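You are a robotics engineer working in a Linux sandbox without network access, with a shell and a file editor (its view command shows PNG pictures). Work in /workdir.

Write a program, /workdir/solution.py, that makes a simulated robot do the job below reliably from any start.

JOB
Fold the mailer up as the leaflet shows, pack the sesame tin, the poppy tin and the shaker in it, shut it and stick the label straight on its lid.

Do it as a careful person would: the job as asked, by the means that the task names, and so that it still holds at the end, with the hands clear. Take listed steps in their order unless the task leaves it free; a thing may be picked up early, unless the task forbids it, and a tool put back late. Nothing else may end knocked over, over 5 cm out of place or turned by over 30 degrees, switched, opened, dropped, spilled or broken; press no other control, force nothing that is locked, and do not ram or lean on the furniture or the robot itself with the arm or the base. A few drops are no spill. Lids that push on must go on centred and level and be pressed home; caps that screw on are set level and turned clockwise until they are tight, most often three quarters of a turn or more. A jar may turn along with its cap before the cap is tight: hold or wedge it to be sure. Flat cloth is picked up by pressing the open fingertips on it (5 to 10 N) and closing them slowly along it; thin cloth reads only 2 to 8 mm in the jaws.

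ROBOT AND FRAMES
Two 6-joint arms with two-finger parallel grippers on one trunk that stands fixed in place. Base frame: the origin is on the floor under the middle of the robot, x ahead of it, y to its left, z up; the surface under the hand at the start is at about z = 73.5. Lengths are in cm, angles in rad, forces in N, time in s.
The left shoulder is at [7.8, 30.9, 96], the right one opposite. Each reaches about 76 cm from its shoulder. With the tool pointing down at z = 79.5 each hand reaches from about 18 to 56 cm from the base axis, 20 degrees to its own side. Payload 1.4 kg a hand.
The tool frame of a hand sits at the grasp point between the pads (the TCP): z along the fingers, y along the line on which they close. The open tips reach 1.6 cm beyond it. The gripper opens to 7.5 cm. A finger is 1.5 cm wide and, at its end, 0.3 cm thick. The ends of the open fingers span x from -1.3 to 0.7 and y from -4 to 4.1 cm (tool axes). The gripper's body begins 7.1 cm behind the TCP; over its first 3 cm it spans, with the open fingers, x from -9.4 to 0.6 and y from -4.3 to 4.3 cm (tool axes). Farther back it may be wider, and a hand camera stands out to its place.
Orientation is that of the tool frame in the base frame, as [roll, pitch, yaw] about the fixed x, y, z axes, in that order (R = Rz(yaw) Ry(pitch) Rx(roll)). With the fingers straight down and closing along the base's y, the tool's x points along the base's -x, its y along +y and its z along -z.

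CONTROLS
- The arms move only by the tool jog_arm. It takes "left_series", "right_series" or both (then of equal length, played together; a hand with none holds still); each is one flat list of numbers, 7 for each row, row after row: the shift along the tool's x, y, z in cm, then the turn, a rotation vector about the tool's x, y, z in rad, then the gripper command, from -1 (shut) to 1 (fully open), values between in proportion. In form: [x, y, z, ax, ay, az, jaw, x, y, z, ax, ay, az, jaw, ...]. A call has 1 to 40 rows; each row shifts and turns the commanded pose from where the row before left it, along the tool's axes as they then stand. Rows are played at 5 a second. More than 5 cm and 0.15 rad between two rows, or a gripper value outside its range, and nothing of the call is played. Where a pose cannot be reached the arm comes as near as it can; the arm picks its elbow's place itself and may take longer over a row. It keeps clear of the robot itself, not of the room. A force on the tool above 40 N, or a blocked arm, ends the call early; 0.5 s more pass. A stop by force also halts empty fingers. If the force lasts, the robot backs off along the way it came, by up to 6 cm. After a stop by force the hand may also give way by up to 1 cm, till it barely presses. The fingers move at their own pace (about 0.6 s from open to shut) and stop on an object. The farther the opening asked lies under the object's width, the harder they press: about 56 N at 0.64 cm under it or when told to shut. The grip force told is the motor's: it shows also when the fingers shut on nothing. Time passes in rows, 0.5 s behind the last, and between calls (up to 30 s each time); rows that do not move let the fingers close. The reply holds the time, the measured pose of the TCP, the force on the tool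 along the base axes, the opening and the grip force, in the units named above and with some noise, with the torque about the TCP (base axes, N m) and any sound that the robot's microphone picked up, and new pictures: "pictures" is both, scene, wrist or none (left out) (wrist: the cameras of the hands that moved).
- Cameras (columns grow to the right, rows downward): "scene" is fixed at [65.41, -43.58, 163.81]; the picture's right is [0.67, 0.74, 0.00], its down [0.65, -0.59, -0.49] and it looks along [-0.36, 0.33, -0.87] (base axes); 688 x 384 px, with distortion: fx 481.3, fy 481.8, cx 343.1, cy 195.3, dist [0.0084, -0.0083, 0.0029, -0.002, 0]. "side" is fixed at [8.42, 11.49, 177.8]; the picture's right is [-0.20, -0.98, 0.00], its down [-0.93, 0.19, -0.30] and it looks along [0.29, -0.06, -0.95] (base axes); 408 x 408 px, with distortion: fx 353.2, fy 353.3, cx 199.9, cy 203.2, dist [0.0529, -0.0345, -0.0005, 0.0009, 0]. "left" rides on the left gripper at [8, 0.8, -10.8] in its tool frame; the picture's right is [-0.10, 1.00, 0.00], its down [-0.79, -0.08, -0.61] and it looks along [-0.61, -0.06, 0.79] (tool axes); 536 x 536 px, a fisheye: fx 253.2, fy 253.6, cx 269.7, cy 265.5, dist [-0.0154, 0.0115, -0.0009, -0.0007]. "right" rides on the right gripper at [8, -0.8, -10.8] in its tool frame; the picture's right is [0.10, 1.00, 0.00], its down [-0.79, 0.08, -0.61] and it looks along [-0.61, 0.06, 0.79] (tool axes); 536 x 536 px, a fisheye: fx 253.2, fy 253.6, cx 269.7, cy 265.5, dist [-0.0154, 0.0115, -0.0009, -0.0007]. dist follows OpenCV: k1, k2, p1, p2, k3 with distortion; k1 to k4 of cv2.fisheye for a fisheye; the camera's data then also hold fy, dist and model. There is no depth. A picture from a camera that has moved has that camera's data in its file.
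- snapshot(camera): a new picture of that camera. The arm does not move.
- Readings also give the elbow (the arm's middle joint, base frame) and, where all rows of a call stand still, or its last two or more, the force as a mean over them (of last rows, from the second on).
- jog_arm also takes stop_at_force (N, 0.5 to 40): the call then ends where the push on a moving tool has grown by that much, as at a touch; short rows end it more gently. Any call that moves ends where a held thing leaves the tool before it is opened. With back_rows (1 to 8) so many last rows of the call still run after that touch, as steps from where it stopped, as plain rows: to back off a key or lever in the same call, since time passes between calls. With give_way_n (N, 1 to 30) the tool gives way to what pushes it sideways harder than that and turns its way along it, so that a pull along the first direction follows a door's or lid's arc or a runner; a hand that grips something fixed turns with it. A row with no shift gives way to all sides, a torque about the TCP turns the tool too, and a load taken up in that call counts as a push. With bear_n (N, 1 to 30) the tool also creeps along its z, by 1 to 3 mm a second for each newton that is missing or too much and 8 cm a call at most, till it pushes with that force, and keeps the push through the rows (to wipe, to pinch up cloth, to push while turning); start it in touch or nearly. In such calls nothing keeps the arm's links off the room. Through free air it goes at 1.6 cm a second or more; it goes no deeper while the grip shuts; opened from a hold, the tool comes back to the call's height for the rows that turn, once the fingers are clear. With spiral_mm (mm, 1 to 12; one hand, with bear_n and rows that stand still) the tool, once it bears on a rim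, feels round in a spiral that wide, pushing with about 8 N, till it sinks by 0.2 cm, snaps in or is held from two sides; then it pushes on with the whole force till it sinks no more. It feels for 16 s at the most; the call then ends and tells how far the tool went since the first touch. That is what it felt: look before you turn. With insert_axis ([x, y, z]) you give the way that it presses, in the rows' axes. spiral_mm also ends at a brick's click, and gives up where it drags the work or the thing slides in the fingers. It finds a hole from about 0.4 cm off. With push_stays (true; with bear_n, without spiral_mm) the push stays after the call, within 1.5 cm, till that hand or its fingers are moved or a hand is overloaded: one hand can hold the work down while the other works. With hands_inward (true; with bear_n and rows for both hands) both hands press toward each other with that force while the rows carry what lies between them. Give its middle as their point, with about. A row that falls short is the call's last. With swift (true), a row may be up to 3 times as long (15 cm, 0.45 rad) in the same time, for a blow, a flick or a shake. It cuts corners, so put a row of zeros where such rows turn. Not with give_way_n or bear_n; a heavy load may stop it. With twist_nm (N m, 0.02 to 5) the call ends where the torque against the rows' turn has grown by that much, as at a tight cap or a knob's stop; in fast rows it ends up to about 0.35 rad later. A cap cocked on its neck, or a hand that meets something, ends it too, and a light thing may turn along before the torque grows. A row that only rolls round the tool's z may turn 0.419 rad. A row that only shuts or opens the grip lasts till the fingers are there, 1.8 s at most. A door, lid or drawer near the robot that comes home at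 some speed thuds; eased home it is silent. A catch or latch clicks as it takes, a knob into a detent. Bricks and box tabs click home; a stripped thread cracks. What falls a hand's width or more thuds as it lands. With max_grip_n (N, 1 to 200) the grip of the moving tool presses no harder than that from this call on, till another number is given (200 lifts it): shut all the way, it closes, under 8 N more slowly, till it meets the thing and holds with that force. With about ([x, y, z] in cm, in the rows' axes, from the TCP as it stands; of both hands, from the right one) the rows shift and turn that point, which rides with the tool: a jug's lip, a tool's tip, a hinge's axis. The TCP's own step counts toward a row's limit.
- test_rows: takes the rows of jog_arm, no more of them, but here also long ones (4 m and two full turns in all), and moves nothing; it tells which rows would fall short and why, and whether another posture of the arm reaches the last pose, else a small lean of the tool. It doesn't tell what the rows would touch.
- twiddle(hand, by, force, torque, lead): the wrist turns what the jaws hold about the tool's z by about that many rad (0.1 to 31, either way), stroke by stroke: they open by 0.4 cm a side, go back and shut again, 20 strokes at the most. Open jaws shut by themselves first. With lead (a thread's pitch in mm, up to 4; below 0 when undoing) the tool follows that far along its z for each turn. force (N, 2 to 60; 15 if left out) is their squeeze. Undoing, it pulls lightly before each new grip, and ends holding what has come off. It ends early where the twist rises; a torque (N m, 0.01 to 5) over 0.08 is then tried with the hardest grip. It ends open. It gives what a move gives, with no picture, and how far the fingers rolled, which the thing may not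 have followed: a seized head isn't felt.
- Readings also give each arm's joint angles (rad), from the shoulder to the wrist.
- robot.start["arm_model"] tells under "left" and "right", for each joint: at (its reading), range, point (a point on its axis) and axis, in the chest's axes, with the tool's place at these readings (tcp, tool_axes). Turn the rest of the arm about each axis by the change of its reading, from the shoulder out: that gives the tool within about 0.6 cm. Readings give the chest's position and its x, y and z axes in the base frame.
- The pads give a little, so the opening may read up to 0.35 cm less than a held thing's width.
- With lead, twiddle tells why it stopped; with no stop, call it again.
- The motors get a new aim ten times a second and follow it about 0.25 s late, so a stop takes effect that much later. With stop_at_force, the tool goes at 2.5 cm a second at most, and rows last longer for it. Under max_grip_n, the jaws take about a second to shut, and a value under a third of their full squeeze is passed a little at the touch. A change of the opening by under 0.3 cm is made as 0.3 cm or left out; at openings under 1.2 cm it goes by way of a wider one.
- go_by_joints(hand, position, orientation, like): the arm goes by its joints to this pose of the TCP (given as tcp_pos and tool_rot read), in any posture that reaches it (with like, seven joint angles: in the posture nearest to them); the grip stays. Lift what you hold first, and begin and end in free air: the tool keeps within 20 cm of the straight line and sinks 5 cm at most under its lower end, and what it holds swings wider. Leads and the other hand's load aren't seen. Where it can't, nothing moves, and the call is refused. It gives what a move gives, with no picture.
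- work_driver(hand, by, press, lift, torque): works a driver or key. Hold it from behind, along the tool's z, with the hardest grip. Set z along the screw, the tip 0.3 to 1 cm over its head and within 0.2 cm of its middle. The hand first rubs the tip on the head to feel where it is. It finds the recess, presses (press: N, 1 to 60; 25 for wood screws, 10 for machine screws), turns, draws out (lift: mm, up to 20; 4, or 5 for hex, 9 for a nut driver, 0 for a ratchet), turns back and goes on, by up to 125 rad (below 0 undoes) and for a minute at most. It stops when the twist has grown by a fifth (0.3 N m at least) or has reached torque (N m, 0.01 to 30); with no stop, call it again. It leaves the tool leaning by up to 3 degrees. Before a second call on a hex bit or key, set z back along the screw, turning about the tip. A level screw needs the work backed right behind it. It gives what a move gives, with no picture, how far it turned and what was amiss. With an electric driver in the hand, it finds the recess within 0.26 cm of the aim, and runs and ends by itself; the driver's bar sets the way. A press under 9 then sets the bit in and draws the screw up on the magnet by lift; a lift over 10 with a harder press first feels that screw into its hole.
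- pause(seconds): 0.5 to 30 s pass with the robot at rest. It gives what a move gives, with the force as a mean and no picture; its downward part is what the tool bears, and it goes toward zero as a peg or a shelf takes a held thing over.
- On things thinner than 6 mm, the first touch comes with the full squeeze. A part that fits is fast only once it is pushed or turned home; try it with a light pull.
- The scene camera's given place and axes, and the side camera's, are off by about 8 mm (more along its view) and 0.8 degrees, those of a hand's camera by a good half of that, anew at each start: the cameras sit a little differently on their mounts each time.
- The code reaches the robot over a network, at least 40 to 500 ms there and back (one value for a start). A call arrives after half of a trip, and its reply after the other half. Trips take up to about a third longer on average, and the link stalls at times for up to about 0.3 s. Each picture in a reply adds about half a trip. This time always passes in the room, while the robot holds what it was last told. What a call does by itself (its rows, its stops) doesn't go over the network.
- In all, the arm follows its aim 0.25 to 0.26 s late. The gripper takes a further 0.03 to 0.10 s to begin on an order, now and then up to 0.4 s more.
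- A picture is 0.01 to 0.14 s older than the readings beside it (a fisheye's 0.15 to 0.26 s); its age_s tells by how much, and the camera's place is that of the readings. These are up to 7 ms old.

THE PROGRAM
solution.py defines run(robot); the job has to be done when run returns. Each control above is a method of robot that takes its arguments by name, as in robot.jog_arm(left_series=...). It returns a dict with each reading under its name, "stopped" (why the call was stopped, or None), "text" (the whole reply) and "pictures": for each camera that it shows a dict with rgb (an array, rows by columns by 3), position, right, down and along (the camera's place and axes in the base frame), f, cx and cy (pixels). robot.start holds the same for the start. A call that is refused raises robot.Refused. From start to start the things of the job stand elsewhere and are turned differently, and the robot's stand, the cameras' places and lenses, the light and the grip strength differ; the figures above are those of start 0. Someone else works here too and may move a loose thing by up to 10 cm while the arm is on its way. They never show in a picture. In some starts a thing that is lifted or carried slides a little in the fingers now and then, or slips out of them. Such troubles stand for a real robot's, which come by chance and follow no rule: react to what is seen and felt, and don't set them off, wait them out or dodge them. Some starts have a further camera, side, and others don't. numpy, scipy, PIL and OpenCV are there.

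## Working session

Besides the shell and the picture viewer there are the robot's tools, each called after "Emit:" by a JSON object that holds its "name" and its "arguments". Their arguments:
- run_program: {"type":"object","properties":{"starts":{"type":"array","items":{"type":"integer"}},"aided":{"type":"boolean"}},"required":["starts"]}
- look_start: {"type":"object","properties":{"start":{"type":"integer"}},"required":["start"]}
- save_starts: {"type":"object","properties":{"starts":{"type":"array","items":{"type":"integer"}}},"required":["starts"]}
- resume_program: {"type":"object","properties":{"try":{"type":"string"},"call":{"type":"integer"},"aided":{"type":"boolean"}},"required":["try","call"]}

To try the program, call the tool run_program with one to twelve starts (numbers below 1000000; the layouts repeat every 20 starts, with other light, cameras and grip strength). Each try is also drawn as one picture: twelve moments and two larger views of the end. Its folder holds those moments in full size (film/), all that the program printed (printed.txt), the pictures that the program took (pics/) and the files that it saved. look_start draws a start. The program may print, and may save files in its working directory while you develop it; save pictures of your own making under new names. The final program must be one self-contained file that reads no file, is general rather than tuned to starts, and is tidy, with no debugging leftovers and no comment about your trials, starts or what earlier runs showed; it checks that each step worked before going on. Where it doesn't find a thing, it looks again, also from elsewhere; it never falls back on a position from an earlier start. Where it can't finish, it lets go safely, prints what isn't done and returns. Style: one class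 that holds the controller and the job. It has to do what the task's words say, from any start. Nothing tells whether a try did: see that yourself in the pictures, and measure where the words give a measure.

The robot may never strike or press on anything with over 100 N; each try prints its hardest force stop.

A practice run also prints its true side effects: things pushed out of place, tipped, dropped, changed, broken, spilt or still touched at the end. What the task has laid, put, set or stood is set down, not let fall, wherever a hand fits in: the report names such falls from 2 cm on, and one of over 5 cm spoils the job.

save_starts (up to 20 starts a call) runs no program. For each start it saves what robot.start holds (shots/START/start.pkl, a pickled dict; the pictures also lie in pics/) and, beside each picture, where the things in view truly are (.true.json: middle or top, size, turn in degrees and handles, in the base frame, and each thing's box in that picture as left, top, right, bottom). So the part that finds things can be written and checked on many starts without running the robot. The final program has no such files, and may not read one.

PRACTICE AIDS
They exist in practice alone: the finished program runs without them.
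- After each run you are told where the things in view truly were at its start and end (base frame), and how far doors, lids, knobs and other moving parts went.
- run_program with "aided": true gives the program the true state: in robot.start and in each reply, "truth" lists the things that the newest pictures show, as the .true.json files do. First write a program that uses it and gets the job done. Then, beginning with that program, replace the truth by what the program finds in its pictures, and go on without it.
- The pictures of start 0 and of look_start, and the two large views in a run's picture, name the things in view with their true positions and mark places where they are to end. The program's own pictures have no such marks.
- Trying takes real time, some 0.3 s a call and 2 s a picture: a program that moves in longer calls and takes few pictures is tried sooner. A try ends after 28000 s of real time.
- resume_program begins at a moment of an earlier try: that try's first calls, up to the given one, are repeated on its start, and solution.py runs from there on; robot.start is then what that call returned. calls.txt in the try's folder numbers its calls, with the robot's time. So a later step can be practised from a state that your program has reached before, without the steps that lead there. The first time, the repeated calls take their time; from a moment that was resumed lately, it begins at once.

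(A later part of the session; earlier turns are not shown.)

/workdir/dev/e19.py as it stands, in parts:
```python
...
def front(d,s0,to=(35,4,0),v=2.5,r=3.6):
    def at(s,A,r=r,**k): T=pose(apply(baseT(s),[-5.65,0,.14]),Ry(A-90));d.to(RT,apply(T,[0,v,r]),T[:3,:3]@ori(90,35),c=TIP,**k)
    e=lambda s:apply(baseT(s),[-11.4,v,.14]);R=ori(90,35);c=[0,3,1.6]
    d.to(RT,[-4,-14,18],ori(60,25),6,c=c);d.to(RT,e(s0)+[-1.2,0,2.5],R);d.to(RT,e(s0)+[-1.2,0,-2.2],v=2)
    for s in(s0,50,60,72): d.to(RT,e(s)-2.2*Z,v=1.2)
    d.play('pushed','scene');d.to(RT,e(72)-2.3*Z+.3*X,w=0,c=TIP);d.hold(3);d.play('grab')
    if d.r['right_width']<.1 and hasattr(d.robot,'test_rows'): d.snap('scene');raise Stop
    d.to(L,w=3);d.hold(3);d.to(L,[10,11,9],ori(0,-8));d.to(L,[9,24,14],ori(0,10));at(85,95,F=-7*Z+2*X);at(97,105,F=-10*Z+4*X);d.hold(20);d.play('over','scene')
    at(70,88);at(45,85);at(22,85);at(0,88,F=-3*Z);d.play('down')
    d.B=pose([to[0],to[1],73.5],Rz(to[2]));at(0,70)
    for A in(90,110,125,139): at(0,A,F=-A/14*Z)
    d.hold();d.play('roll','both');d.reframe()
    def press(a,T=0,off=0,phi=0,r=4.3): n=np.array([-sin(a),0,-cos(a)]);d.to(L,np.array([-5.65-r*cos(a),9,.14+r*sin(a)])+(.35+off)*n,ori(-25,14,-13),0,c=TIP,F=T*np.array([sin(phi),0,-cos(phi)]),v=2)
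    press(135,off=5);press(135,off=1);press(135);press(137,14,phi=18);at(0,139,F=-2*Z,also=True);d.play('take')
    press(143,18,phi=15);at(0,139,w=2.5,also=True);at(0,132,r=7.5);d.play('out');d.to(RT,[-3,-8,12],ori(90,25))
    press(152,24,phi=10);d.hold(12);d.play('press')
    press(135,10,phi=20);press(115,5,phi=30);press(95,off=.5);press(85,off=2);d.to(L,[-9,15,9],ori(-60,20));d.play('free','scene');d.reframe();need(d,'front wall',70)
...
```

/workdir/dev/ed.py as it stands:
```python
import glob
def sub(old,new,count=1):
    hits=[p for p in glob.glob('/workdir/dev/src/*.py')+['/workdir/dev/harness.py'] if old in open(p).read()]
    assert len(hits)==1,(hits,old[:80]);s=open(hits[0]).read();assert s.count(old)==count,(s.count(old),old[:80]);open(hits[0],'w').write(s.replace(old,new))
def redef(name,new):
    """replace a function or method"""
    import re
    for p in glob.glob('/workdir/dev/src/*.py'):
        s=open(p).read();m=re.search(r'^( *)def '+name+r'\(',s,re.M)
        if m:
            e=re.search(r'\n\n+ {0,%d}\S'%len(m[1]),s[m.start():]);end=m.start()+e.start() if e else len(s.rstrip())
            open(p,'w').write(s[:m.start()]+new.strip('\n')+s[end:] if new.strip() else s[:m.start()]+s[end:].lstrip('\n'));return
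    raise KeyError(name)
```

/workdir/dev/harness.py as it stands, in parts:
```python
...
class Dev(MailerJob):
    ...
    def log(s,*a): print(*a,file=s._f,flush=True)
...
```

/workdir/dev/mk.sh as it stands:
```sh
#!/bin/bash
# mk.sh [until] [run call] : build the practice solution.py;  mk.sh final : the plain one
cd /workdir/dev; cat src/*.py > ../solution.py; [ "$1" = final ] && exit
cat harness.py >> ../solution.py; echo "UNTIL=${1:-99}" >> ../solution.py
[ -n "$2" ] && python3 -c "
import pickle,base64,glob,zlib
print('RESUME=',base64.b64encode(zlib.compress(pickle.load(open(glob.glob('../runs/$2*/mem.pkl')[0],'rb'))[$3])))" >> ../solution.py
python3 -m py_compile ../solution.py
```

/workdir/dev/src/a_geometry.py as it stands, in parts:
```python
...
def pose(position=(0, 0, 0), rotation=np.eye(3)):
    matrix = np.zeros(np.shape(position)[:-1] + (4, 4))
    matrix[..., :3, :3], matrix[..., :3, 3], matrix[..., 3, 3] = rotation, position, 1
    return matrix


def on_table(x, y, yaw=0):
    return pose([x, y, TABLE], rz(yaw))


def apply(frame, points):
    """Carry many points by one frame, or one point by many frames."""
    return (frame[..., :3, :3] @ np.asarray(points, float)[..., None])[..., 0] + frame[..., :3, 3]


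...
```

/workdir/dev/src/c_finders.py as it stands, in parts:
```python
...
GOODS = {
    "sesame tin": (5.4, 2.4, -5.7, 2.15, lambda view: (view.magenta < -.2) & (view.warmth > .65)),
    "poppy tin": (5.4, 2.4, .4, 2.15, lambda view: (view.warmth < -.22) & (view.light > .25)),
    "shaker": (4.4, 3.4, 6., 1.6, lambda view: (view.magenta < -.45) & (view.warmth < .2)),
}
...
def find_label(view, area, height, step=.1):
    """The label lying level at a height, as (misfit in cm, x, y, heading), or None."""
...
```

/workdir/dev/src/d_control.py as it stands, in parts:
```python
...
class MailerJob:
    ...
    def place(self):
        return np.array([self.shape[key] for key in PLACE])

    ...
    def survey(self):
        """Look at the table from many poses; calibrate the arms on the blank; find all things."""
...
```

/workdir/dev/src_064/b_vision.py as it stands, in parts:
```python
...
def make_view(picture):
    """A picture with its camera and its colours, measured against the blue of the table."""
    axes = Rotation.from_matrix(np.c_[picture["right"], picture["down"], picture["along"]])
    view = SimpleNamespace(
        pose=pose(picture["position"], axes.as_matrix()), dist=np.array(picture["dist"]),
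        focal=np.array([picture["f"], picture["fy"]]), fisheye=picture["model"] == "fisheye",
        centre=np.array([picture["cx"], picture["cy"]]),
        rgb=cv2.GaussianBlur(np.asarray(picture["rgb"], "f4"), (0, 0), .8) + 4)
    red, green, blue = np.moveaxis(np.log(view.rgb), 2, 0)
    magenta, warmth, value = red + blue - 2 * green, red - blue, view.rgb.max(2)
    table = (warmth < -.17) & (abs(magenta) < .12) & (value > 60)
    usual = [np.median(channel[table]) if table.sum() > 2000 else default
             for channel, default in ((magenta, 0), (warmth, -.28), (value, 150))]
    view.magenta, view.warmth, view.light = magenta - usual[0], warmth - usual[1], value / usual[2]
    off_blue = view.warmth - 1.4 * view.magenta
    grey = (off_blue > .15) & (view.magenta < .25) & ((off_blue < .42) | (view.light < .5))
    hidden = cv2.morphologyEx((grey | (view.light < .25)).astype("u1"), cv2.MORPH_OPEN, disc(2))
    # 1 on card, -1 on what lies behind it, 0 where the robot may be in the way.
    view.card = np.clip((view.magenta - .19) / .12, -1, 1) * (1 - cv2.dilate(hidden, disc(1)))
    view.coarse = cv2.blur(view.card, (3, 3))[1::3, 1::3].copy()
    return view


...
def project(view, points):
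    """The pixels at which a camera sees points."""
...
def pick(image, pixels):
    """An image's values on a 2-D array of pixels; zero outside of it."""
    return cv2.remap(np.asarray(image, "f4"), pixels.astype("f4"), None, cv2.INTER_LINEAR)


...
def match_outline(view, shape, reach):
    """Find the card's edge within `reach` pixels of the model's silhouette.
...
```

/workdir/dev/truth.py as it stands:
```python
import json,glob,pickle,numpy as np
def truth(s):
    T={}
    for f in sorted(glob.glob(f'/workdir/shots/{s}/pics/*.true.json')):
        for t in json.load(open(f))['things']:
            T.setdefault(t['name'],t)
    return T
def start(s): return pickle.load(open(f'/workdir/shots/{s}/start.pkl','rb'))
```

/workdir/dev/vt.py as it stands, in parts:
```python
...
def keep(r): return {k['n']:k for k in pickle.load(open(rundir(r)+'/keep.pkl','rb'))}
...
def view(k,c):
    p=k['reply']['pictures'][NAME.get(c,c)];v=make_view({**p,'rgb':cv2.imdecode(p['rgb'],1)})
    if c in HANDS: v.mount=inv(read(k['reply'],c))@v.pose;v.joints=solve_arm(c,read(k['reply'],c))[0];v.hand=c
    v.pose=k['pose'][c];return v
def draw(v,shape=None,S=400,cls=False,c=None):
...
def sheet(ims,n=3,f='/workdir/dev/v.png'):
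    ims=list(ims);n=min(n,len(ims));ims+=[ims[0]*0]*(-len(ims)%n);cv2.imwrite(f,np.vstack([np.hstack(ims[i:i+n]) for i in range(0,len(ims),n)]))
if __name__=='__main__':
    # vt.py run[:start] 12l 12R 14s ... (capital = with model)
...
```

Emit:
{"name": "save_starts", "arguments": {"starts": [100,101,102,103,104,105,106,107,108,109,110,111,112,113,114,115,116,117,118,119]}}

```text
shots/100: start.pkl, pics/000_scene.true.json, pics/000_right.true.json, pics/000_left.true.json, pics/000_side.true.json
shots/101: start.pkl, pics/000_scene.true.json, pics/000_right.true.json, pics/000_left.true.json, pics/000_side.true.json
shots/102: start.pkl, pics/000_scene.true.json, pics/000_right.true.json, pics/000_left.true.json, pics/000_side.true.json
shots/103: start.pkl, pics/000_scene.true.json, pics/000_right.true.json, pics/000_left.true.json, pics/000_side.true.json
shots/104: start.pkl, pics/000_scene.true.json, pics/000_right.true.json, pics/000_left.true.json, pics/000_side.true.json
shots/105: start.pkl, pics/000_scene.true.json, pics/000_right.true.json, pics/000_left.true.json, pics/000_side.true.json
shots/106: start.pkl, pics/000_scene.true.json, pics/000_right.true.json, pics/000_left.true.json, pics/000_side.true.json
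shots/107: start.pkl, pics/000_scene.true.json, pics/000_right.true.json, pics/000_left.true.json, pics/000_side.true.json
shots/108: start.pkl, pics/000_scene.true.json, pics/000_right.true.json, pics/000_left.true.json, pics/000_side.true.json
shots/109: start.pkl, pics/000_scene.true.json, pics/000_right.true.json, pics/000_left.true.json, pics/000_side.true.json
shots/110: start.pkl, pics/000_scene.true.json, pics/000_right.true.json, pics/000_left.true.json, pics/000_side.true.json
shots/111: start.pkl, pics/000_scene.true.json, pics/000_right.true.json, pics/000_left.true.json, pics/000_side.true.json
shots/112: start.pkl, pics/000_scene.true.json, pics/000_right.true.json, pics/000_left.true.json, pics/000_side.true.json
shots/113: start.pkl, pics/000_scene.true.json, pics/000_right.true.json, pics/000_left.true.json, pics/000_side.true.json
shots/114: start.pkl, pics/000_scene.true.json, pics/000_right.true.json, pics/000_left.true.json, pics/000_side.true.json
shots/115: start.pkl, pics/000_scene.true.json, pics/000_right.true.json, pics/000_left.true.json, pics/000_side.true.json
shots/116: start.pkl, pics/000_scene.true.json, pics/000_right.true.json, pics/000_left.true.json, pics/000_side.true.json
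shots/117: start.pkl, pics/000_scene.true.json, pics/000_right.true.json, pics/000_left.true.json, pics/000_side.true.json
shots/118: start.pkl, pics/000_scene.true.json, pics/000_right.true.json, pics/000_left.true.json, pics/000_side.true.json
shots/119: start.pkl, pics/000_scene.true.json, pics/000_right.true.json, pics/000_left.true.json, pics/000_side.true.json
```

```bash
cd /workdir/dev; cat > col.py <<'E'
from vt import *
"""true colours of table/card/gripper per run and camera, from survey pictures"""
seen={}
for d in sorted(glob.glob('/workdir/runs/06[2-9]_start*')): seen[int(d.split('start')[1])]=d
R=[]
for s,d in sorted(seen.items()):
    K=pickle.load(open(d+'/keep.pkl','rb'))[:10]
    if 'M' not in K[0]['tr']: continue
    M=K[0]['tr']['M'];F=on_table(*M[:3])
    for c in (1,-1,'scene'):
        o=[]
        for k in K[::3] if c!='scene' else K[:1]:
            v=view(k,c);r,g,b=np.moveaxis(np.log(v.rgb),2,0);C=np.dstack([r+b-2*g,r-b,v.rgb.max(2)])
            def at(P):
                x=pick(C,project(v,apply(F,np.array(P,float)))[None])[0];x=x[x[:,2]>70];return np.median(x,0) if len(x)>3 else np.full(3,np.nan)
            t=at([[u,w*sg,0] for u in np.arange(8,22) for w in (18,19,20) for sg in (1,-1)]);cd=at([[u,w,0] for u in np.arange(-5,15) for w in range(-9,10,3)])
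            gr=np.median(C[380:480,240:300].reshape(-1,3),0) if c!='scene' else t*np.nan
            o.append([*t,*(cd-t)[:2],*(gr-t)[:2],gr[2]/t[2],np.median(C[...,0]-v.magenta)-t[0],np.median(C[...,1]-v.warmth)-t[1]])
        R.append((s,c,np.nanmedian(o,0)))
A=np.array([r[2] for r in R]);print('tm tw tv | card m w | grip m w v | ref err m w')
for sel,n in((np.array([r[1]!='scene' for r in R]),'hand'),(np.array([r[1]=='scene' for r in R]),'scene')):
    print(n,sel.sum());print(np.nanpercentile(A[sel],[0,10,50,90,100],axis=0))
for r in sorted(R,key=lambda r:-r[2][1])[:7]: print(*r)
E
python3 -W ignore col.py
```

```text
tm tw tv | card m w | grip m w v | ref err m w
hand 78
[[ -0.05  -0.39 110.62   0.34   0.47   0.01   0.24   0.26  -0.02  -0.25]
 [ -0.02  -0.31 129.98   0.35   0.49   0.02   0.29   0.29  -0.01  -0.03]
 [  0.01  -0.24 163.03   0.36   0.51   0.03   0.35   0.33  -0.    -0.01]
 [  0.04  -0.17 185.76   0.38   0.53   0.05   0.39   0.39   0.01   0.01]
 [  0.06  -0.03 212.51   0.39   0.56   0.06   0.41   0.41   0.02   0.03]]
scene 39
[[ -0.04  -0.37  96.15   0.01   0.22    nan    nan    nan  -0.02  -0.26]
 [ -0.02  -0.31 126.12   0.34   0.29    nan    nan    nan  -0.01  -0.06]
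 [  0.01  -0.25 157.29   0.37   0.51    nan    nan    nan  -0.     0.01]
 [  0.04  -0.13 184.41   0.39   0.55    nan    nan    nan   0.01   0.03]
 [  0.1    0.03 204.74   0.4    0.55    nan    nan    nan   0.02   0.03]]
21 scene [  0.1    0.03 157.29   0.37   0.23    nan    nan    nan  -0.01  -0.26]
18 scene [ -0.02   0.03 183.92   0.35   0.25    nan    nan    nan   0.01  -0.25]
38 scene [ -0.02   0.01 196.75   0.38   0.28    nan    nan    nan   0.01  -0.23]
47 -1 [  0.    -0.03 174.66   0.35   0.49   0.01   0.39   0.39  -0.    -0.25]
36 scene [  0.02  -0.1  204.74   0.38   0.37    nan    nan    nan   0.    -0.13]
53 -1 [ -0.05  -0.12 139.87   0.37   0.51   0.03   0.33   0.39   0.01  -0.06]
38 -1 [  0.01  -0.14 139.18   0.37   0.52   0.04   0.39   0.35   0.01  -0.04]
```

```bash
cd /workdir/dev; cat > col2.py <<'E'
from vt import *
def ref(rgb):
    r,g,b=np.moveaxis(np.log(rgb[::3,::3]),2,0);m,w,v=r+b-2*g,r-b,rgb[::3,::3].max(2)
    ok=(abs(m)<.16)&(v>50);low=np.percentile(w[ok],4);t=ok&(w<low+.15)
    o=(w<-.17)&(abs(m)<.12)&(v>60)
    return [np.median(w[t]),t.sum()/ok.sum(),np.median(v[t]),np.median(w[o]) if o.sum()>220 else np.nan,np.median(w[127:160,80:100])]
for r in ('065:47','065:53','065:38','065:43','065:44','063:31','064:36','065:21'):
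    K=keep(r)
    for c in (1,-1,'scene'):
        A=np.array([ref(view(k,c).rgb) for k in list(K.values())[:(10 if '47' in r else 99)]])
        print(r,c,'w',np.percentile(A[:,0],[0,50,100]),'share',A[:,1].min().round(2),'v',np.percentile(A[:,2],[0,100]).round(),'diff',np.nanpercentile(A[:,0]-A[:,3],[0,100]),'grip',np.percentile(A[:,4],[0,100]) if c!='scene' else '')
import truth as T
A=np.array([[ref(cv2.GaussianBlur(np.asarray(T.start(s)['pictures'][c]['rgb'],'f4'),(0,0),.8)+4)[:3] for c in('left','right','scene')] for s in [*range(20),*range(100,120)]]);print(A.min(0),A.max(0))
E
python3 -W ignore col2.py
```

```text
065:47 1 w [-0.19 -0.18 -0.16] share 0.33 v [135. 158.] diff [0.01 0.05] grip [0.13 0.24]
065:47 -1 w [-0.04 -0.03 -0.  ] share 0.25 v [152. 169.] diff [nan nan] grip [0.25 0.38]
065:47 scene w [-0.15 -0.14 -0.13] share 0.18 v [124. 128.] diff [0.04 0.07] grip 
065:53 1 w [-0.22 -0.2   0.  ] share 0.26 v [134. 171.] diff [0.   0.02] grip [0.06 0.16]
065:53 -1 w [-0.15 -0.12 -0.06] share 0.23 v [104. 154.] diff [0.03 0.1 ] grip [0.14 0.27]
065:53 scene w [-0.19 -0.18 -0.17] share 0.2 v [125. 135.] diff [0.01 0.04] grip 
065:38 1 w [-0.25 -0.21 -0.  ] share 0.26 v [129. 174.] diff [0.   0.02] grip [0.04 0.18]
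065:38 -1 w [-0.18 -0.15 -0.07] share 0.17 v [ 95. 149.] diff [0.01 0.08] grip [0.09 0.26]
065:38 scene w [-0.23 -0.22 -0.19] share 0.17 v [136. 164.] diff [0.01 0.04] grip 
065:43 1 w [-0.25 -0.23  0.  ] share 0.27 v [116. 235.] diff [0.   0.01] grip [0.   0.16]
065:43 -1 w [-0.25 -0.22 -0.16] share 0.19 v [ 97. 157.] diff [0.   0.05] grip [-0.09  0.14]
065:43 scene w [-0.18 -0.17 -0.16] share 0.21 v [116. 127.] diff [0.02 0.05] grip 
065:44 1 w [-0.26 -0.24 -0.01] share 0.22 v [109. 253.] diff [0.   0.01] grip [0.   0.15]
065:44 -1 w [-0.2  -0.18 -0.13] share 0.3 v [ 86. 139.] diff [0.   0.05] grip [0.02 0.18]
065:44 scene w [-0.21 -0.2  -0.19] share 0.2 v [105. 115.] diff [0.01 0.03] grip 
063:31 1 w [-0.37 -0.33 -0.31] share 0.33 v [136. 192.] diff [-0.01  0.  ] grip [-0.14  0.02]
063:31 -1 w [-0.31 -0.27 -0.24] share 0.22 v [106. 173.] diff [-0.    0.01] grip [-0.09  0.06]
063:31 scene w [-0.27 -0.26 -0.26] share 0.26 v [145. 158.] diff [0. 0.] grip 
064:36 1 w [-0.3  -0.26 -0.23] share 0.39 v [ 86. 124.] diff [-0.  0.] grip [-0.    0.18]
064:36 -1 w [-0.32 -0.29 -0.21] share 0.19 v [119. 215.] diff [-0.01  0.01] grip [-0.14  0.09]
064:36 scene w [-0.23 -0.23 -0.22] share 0.22 v [133. 146.] diff [0.   0.01] grip 
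065:21 1 w [-0.26 -0.22 -0.04] share 0.24 v [127. 216.] diff [-0.    0.01] grip [0.04 0.18]
065:21 -1 w [-0.21 -0.17 -0.12] share 0.18 v [101. 157.] diff [0.   0.07] grip [0.06 0.23]
065:21 scene w [-0.24 -0.23 -0.22] share 0.16 v [115. 141.] diff [0.01 0.02] grip 
[[ -0.38   0.23 128.55]
 [ -0.34   0.24 129.  ]
 [ -0.32   0.16 108.25]] [[ -0.08   0.56 192.44]
 [ -0.15   0.43 200.26]
 [ -0.12   0.38 197.87]]
```

```bash
cd /workdir/dev; cat > p.py <<'E'
from ed import *
sub('''    table = (warmth < -.17) & (abs(magenta) < .12) & (value > 60)
    usual = [np.median(channel[table]) if table.sum() > 2000 else default
             for channel, default in ((magenta, 0), (warmth, -.28), (value, 150))]
''','''    # The table is the bluest large area, whatever the camera's colour cast.
    plain = (abs(magenta) < .16) & (value > 45) & (value < 245)
    table = plain & (warmth < np.percentile(warmth[plain], 4) + .13)
    usual = [np.median(channel[table]) for channel in (magenta, warmth, value)]
''')
E
python3 p.py; python3 - <<'E'
from vt import *
K=keep('065:43');J=keep('065:44');ims=[]
def low(K): 
    return max(K,key=lambda n:np.median(np.log(view(K[n],1).rgb[...,0]/view(K[n],1).rgb[...,2])-view(K[n],1).warmth))
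n=low(J);print(n)
for k,c in((K[52],1),(K[52],-1),(K[52],'scene'),(J[n],1)):
    v=view(k,c);sh=k.get('fit',k['shape']);cc=[sh['x']+3,sh['y']];ims+=[draw(v,None,330,c=cc),draw(v,None,330,True,c=cc)];m=match_outline(v,sh,3);print(len(m[0]),m[3])
sheet(ims,4)
E
```

```text
38
110 118
27 140
159 167
6 72
```

View /workdir/dev/v.png

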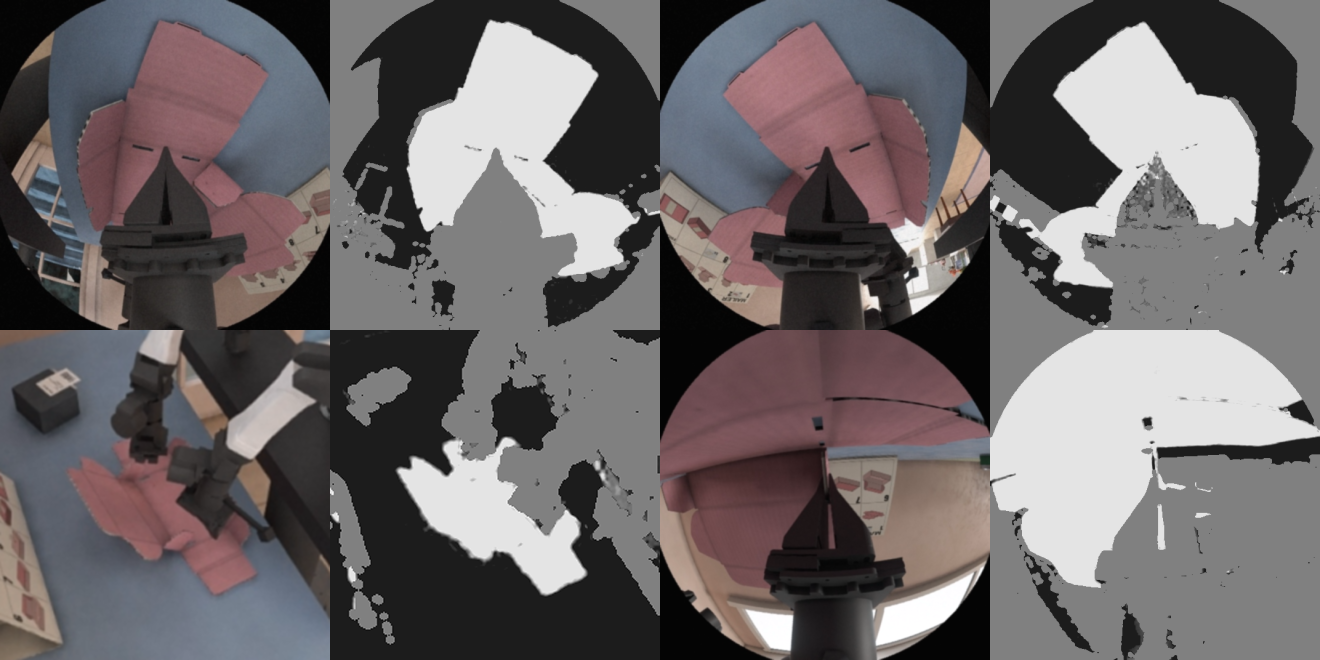

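```bash
cd /workdir/dev; cat > rs.py <<'E'
"""replay survey + finders offline: rs.py run:start ..."""
from vt import *
class Rb:
    def __init__(s,K): s.start=K[0]['reply']
class J(MailerJob):
    def play(s,pictures='none',**o):
        s.moves=[]
        if pictures=='both':
            k=s.K.pop(0);s.reply={**k['reply'],'pictures':{n:{**p,'rgb':cv2.imdecode(p['rgb'],1)} for n,p in k['reply']['pictures'].items()}};s.command=dict(k['cmd'])
    def trim_command(s): pass
def one(r):
    K=list(keep(r).values());j=J(Rb(K));j.K=K[:10];tr=K[9]['tr']
    try: j.survey();o=[j.place()-tr['M'][:3],*[j.goods[n]-tr[n.replace(' ','')[:6]][:2] for n in GOODS],j.label[:2]-tr['label'][:2]]
    except RuntimeError as e: o=[e]
    L=[]
    for k in K[10:]:
        v=view(k,-1)
        if np.linalg.norm(v.pose[:2,3]-tr['label'][:2])<24 and k['shape']['lid']>80 and 3<k['reply']['right_width']<5 and k['tr']['label'][2]>80.5:
            f=find_label(v,(16,76,-58,10),7.5);L.append(f and round(f[0],2))
    print(r,*o,*L,flush=True)
if __name__=='__main__':
    from multiprocessing import Pool
    Pool(2).map(one,sys.argv[1:],1)
E
OMP_NUM_THREADS=1 python3 -W ignore rs.py 065:47 065:53 065:38 065:21 065:40 065:51 064:36 064:22 065:32 065:45
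```

```text
065:47 [0.07 0.03 0.52] [-0.1  0.5] [-0.1  0.2] [0.1 0.1] [ 0.14 -0.06]
065:53 [ 0.01 -0.12 -0.29] [0.1 0.2] [ 0.3 -0. ] [-0.1 -0. ] [-0.01 -0.27] None 0.15 None 0.14 None 0.14
065:38 [-0.04 -0.02 -0.32] [ 0.5 -0.3] [ 0.1 -0. ] [-0. -0.] [ 0.21 -0.2 ] 0.11
065:21 [-0.04  0.01  0.28] [ 0.1 -0. ] [-0.1 -0.2] [0.1 0.3] [ 0.13 -0.08] 0.06
065:40 [ 0.04 -0.1   0.21] [0.5 0.2] [ 0.2 -0.2] [-0.   0.4] [ 0.29 -0.15] 0.06
065:51 [-0.11 -0.09 -0.35] [-0.1 -0. ] [0.4 0.2] [0.1 0.1] [-0.04 -0.11] 0.09
064:36 [-0.02  0.09  0.44] [-0.1  0.2] [-0.1 -0. ] [ 0.2 -0.1] [-0.19  0.04] 0.04
064:22 [ 0.14 -0.08 -0.27] [ 0.4 -0. ] [ 0.6 -0. ] [-0.2 -0. ] [ 0.22 -0.5 ] 0.07
065:32 [ 0.02 -0.01  0.56] [0.2 0.4] [ 0.1 -0. ] [-0.1 -0. ] [-0.04  0.01] 0.05
065:45 [-0.    0.03 -0.06] [0.4 0.2] [-0.3  0.1] [-0.   0.3] [-0.27  0.17] 0.09
```

```bash
cd /workdir/dev; ls; wc -l src/*.py
```

```text
A.npy
ba.py
c1.py
cal.pkl
cam.py
col.py
col2.py
dry.py
dry2.py
e1.py
e10.py
e11.py
e12.py
e13.py
e14.py
e15.py
e16.py
e17.py
e18.py
e19.py
e2.py
e20.py
e21.py
e22.py
e23.py
e24.py
e3.py
e4.py
e5.py
e6.py
e7.py
e8.py
e9.py
ed.py
errs.pkl
f1.py
f2.py
f3.py
fc.pkl
fitflat.py
flat.pkl
flat2.pkl
fr.py
fr2.py
gshape.py
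harness.py
kc.py
kin.py
kp.py
lay.py
lay2.py
lib0.py
lib1.py
lv.py
mk.sh
mont.py
p.py
pf.py
prim.py
pv.py
pv2.py
rect.py
rs.py
sh.py
show.sh
src
src_062
src_063b
src_064
t1.py
t10.py
t11.py
t12.py
t13.py
t14.py
t15.py
t16.py
t17.py
t18.py
t19.py
t2.py
t20.py
t21.py
t3.py
t4.py
t5.py
t6.py
t7.py
t8.py
t9.py
tab.py
tips.pkl
top.py
truth.py
v.png
v1.py
v2.png
v2.py
v3.py
v_left.png
v_right.png
v_scene.png
v_side.png
vt.py
  276 src/a_geometry.py
  146 src/b_vision.py
  152 src/c_finders.py
  495 src/d_control.py
  902 src/e_job.py
 1971 total
```

```bash
cd /workdir/dev; ./mk.sh; (time OMP_NUM_THREADS=1 LIM=0.3 python3 dry2.py > dry2.out 2>&1); tail -60 dry2.out | cut -c1-260
```

```text
0 calls 148 t 596 cpu 28  | crease front wall HH:-0.5
1 calls 153 t 613 cpu 33  | crease front wall HH:-0.5
2 calls 148 t 599 cpu 25  | find things cF:-0.4 | clear table cF:-0.4 | fold left back ear cF:-0.4 | crease front wall HH:-0.5
3 calls 147 t 589 cpu 29  | crease front wall HH:-0.5
4 calls 146 t 595 cpu 31  | raise walls lT:0.3 | crease front wall HH:-0.5
5 calls 147 t 587 cpu 28  | crease front wall HH:-0.5
6 calls 147 t 586 cpu 29  | crease front wall HH:-0.5
7 calls 147 t 592 cpu 26  | crease front wall HH:-0.5
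8 calls 147 t 585 cpu 28  | crease front wall HH:-0.5
9 calls 148 t 592 cpu 29  | crease front wall HH:-0.5
10 calls 148 t 596 cpu 27  | find things cF:-0.6 cL:-0.3 | clear table cF:-0.6 cL:-0.3 | fold left back ear cF:-0.6 cL:-0.3 | crease front wall HH:-0.5
11 calls 157 t 630 cpu 39  | crease front wall HH:-0.5
12 calls 148 t 591 cpu 28  | find things cF:-0.2 | clear table cF:-0.2 | fold left back ear cF:-0.2 | crease front wall HH:-0.5
13 calls 147 t 585 cpu 30  | crease front wall HH:-0.5
14 calls 152 t 606 cpu 34  | crease front wall HH:-0.5
15 calls 147 t 588 cpu 28  | crease front wall HH:-0.5
16 calls 150 t 605 cpu 28  | crease front wall HH:-0.5
17 calls 143 t 584 cpu 31  | crease front wall HH:-0.5
18 calls 148 t 592 cpu 28  | find things cF:-0.6 | clear table cF:-0.6 | fold left back ear cF:-0.6 | crease front wall HH:-0.5
19 calls 150 t 611 cpu 29  | find things cL:-0.6 | clear table cL:-0.6 | fold left back ear cL:-0.6 | crease front wall HH:-0.5 | stick label on rF:0.1
real	5m1.914s
user	9m27.078s
sys	0m0.456s
```

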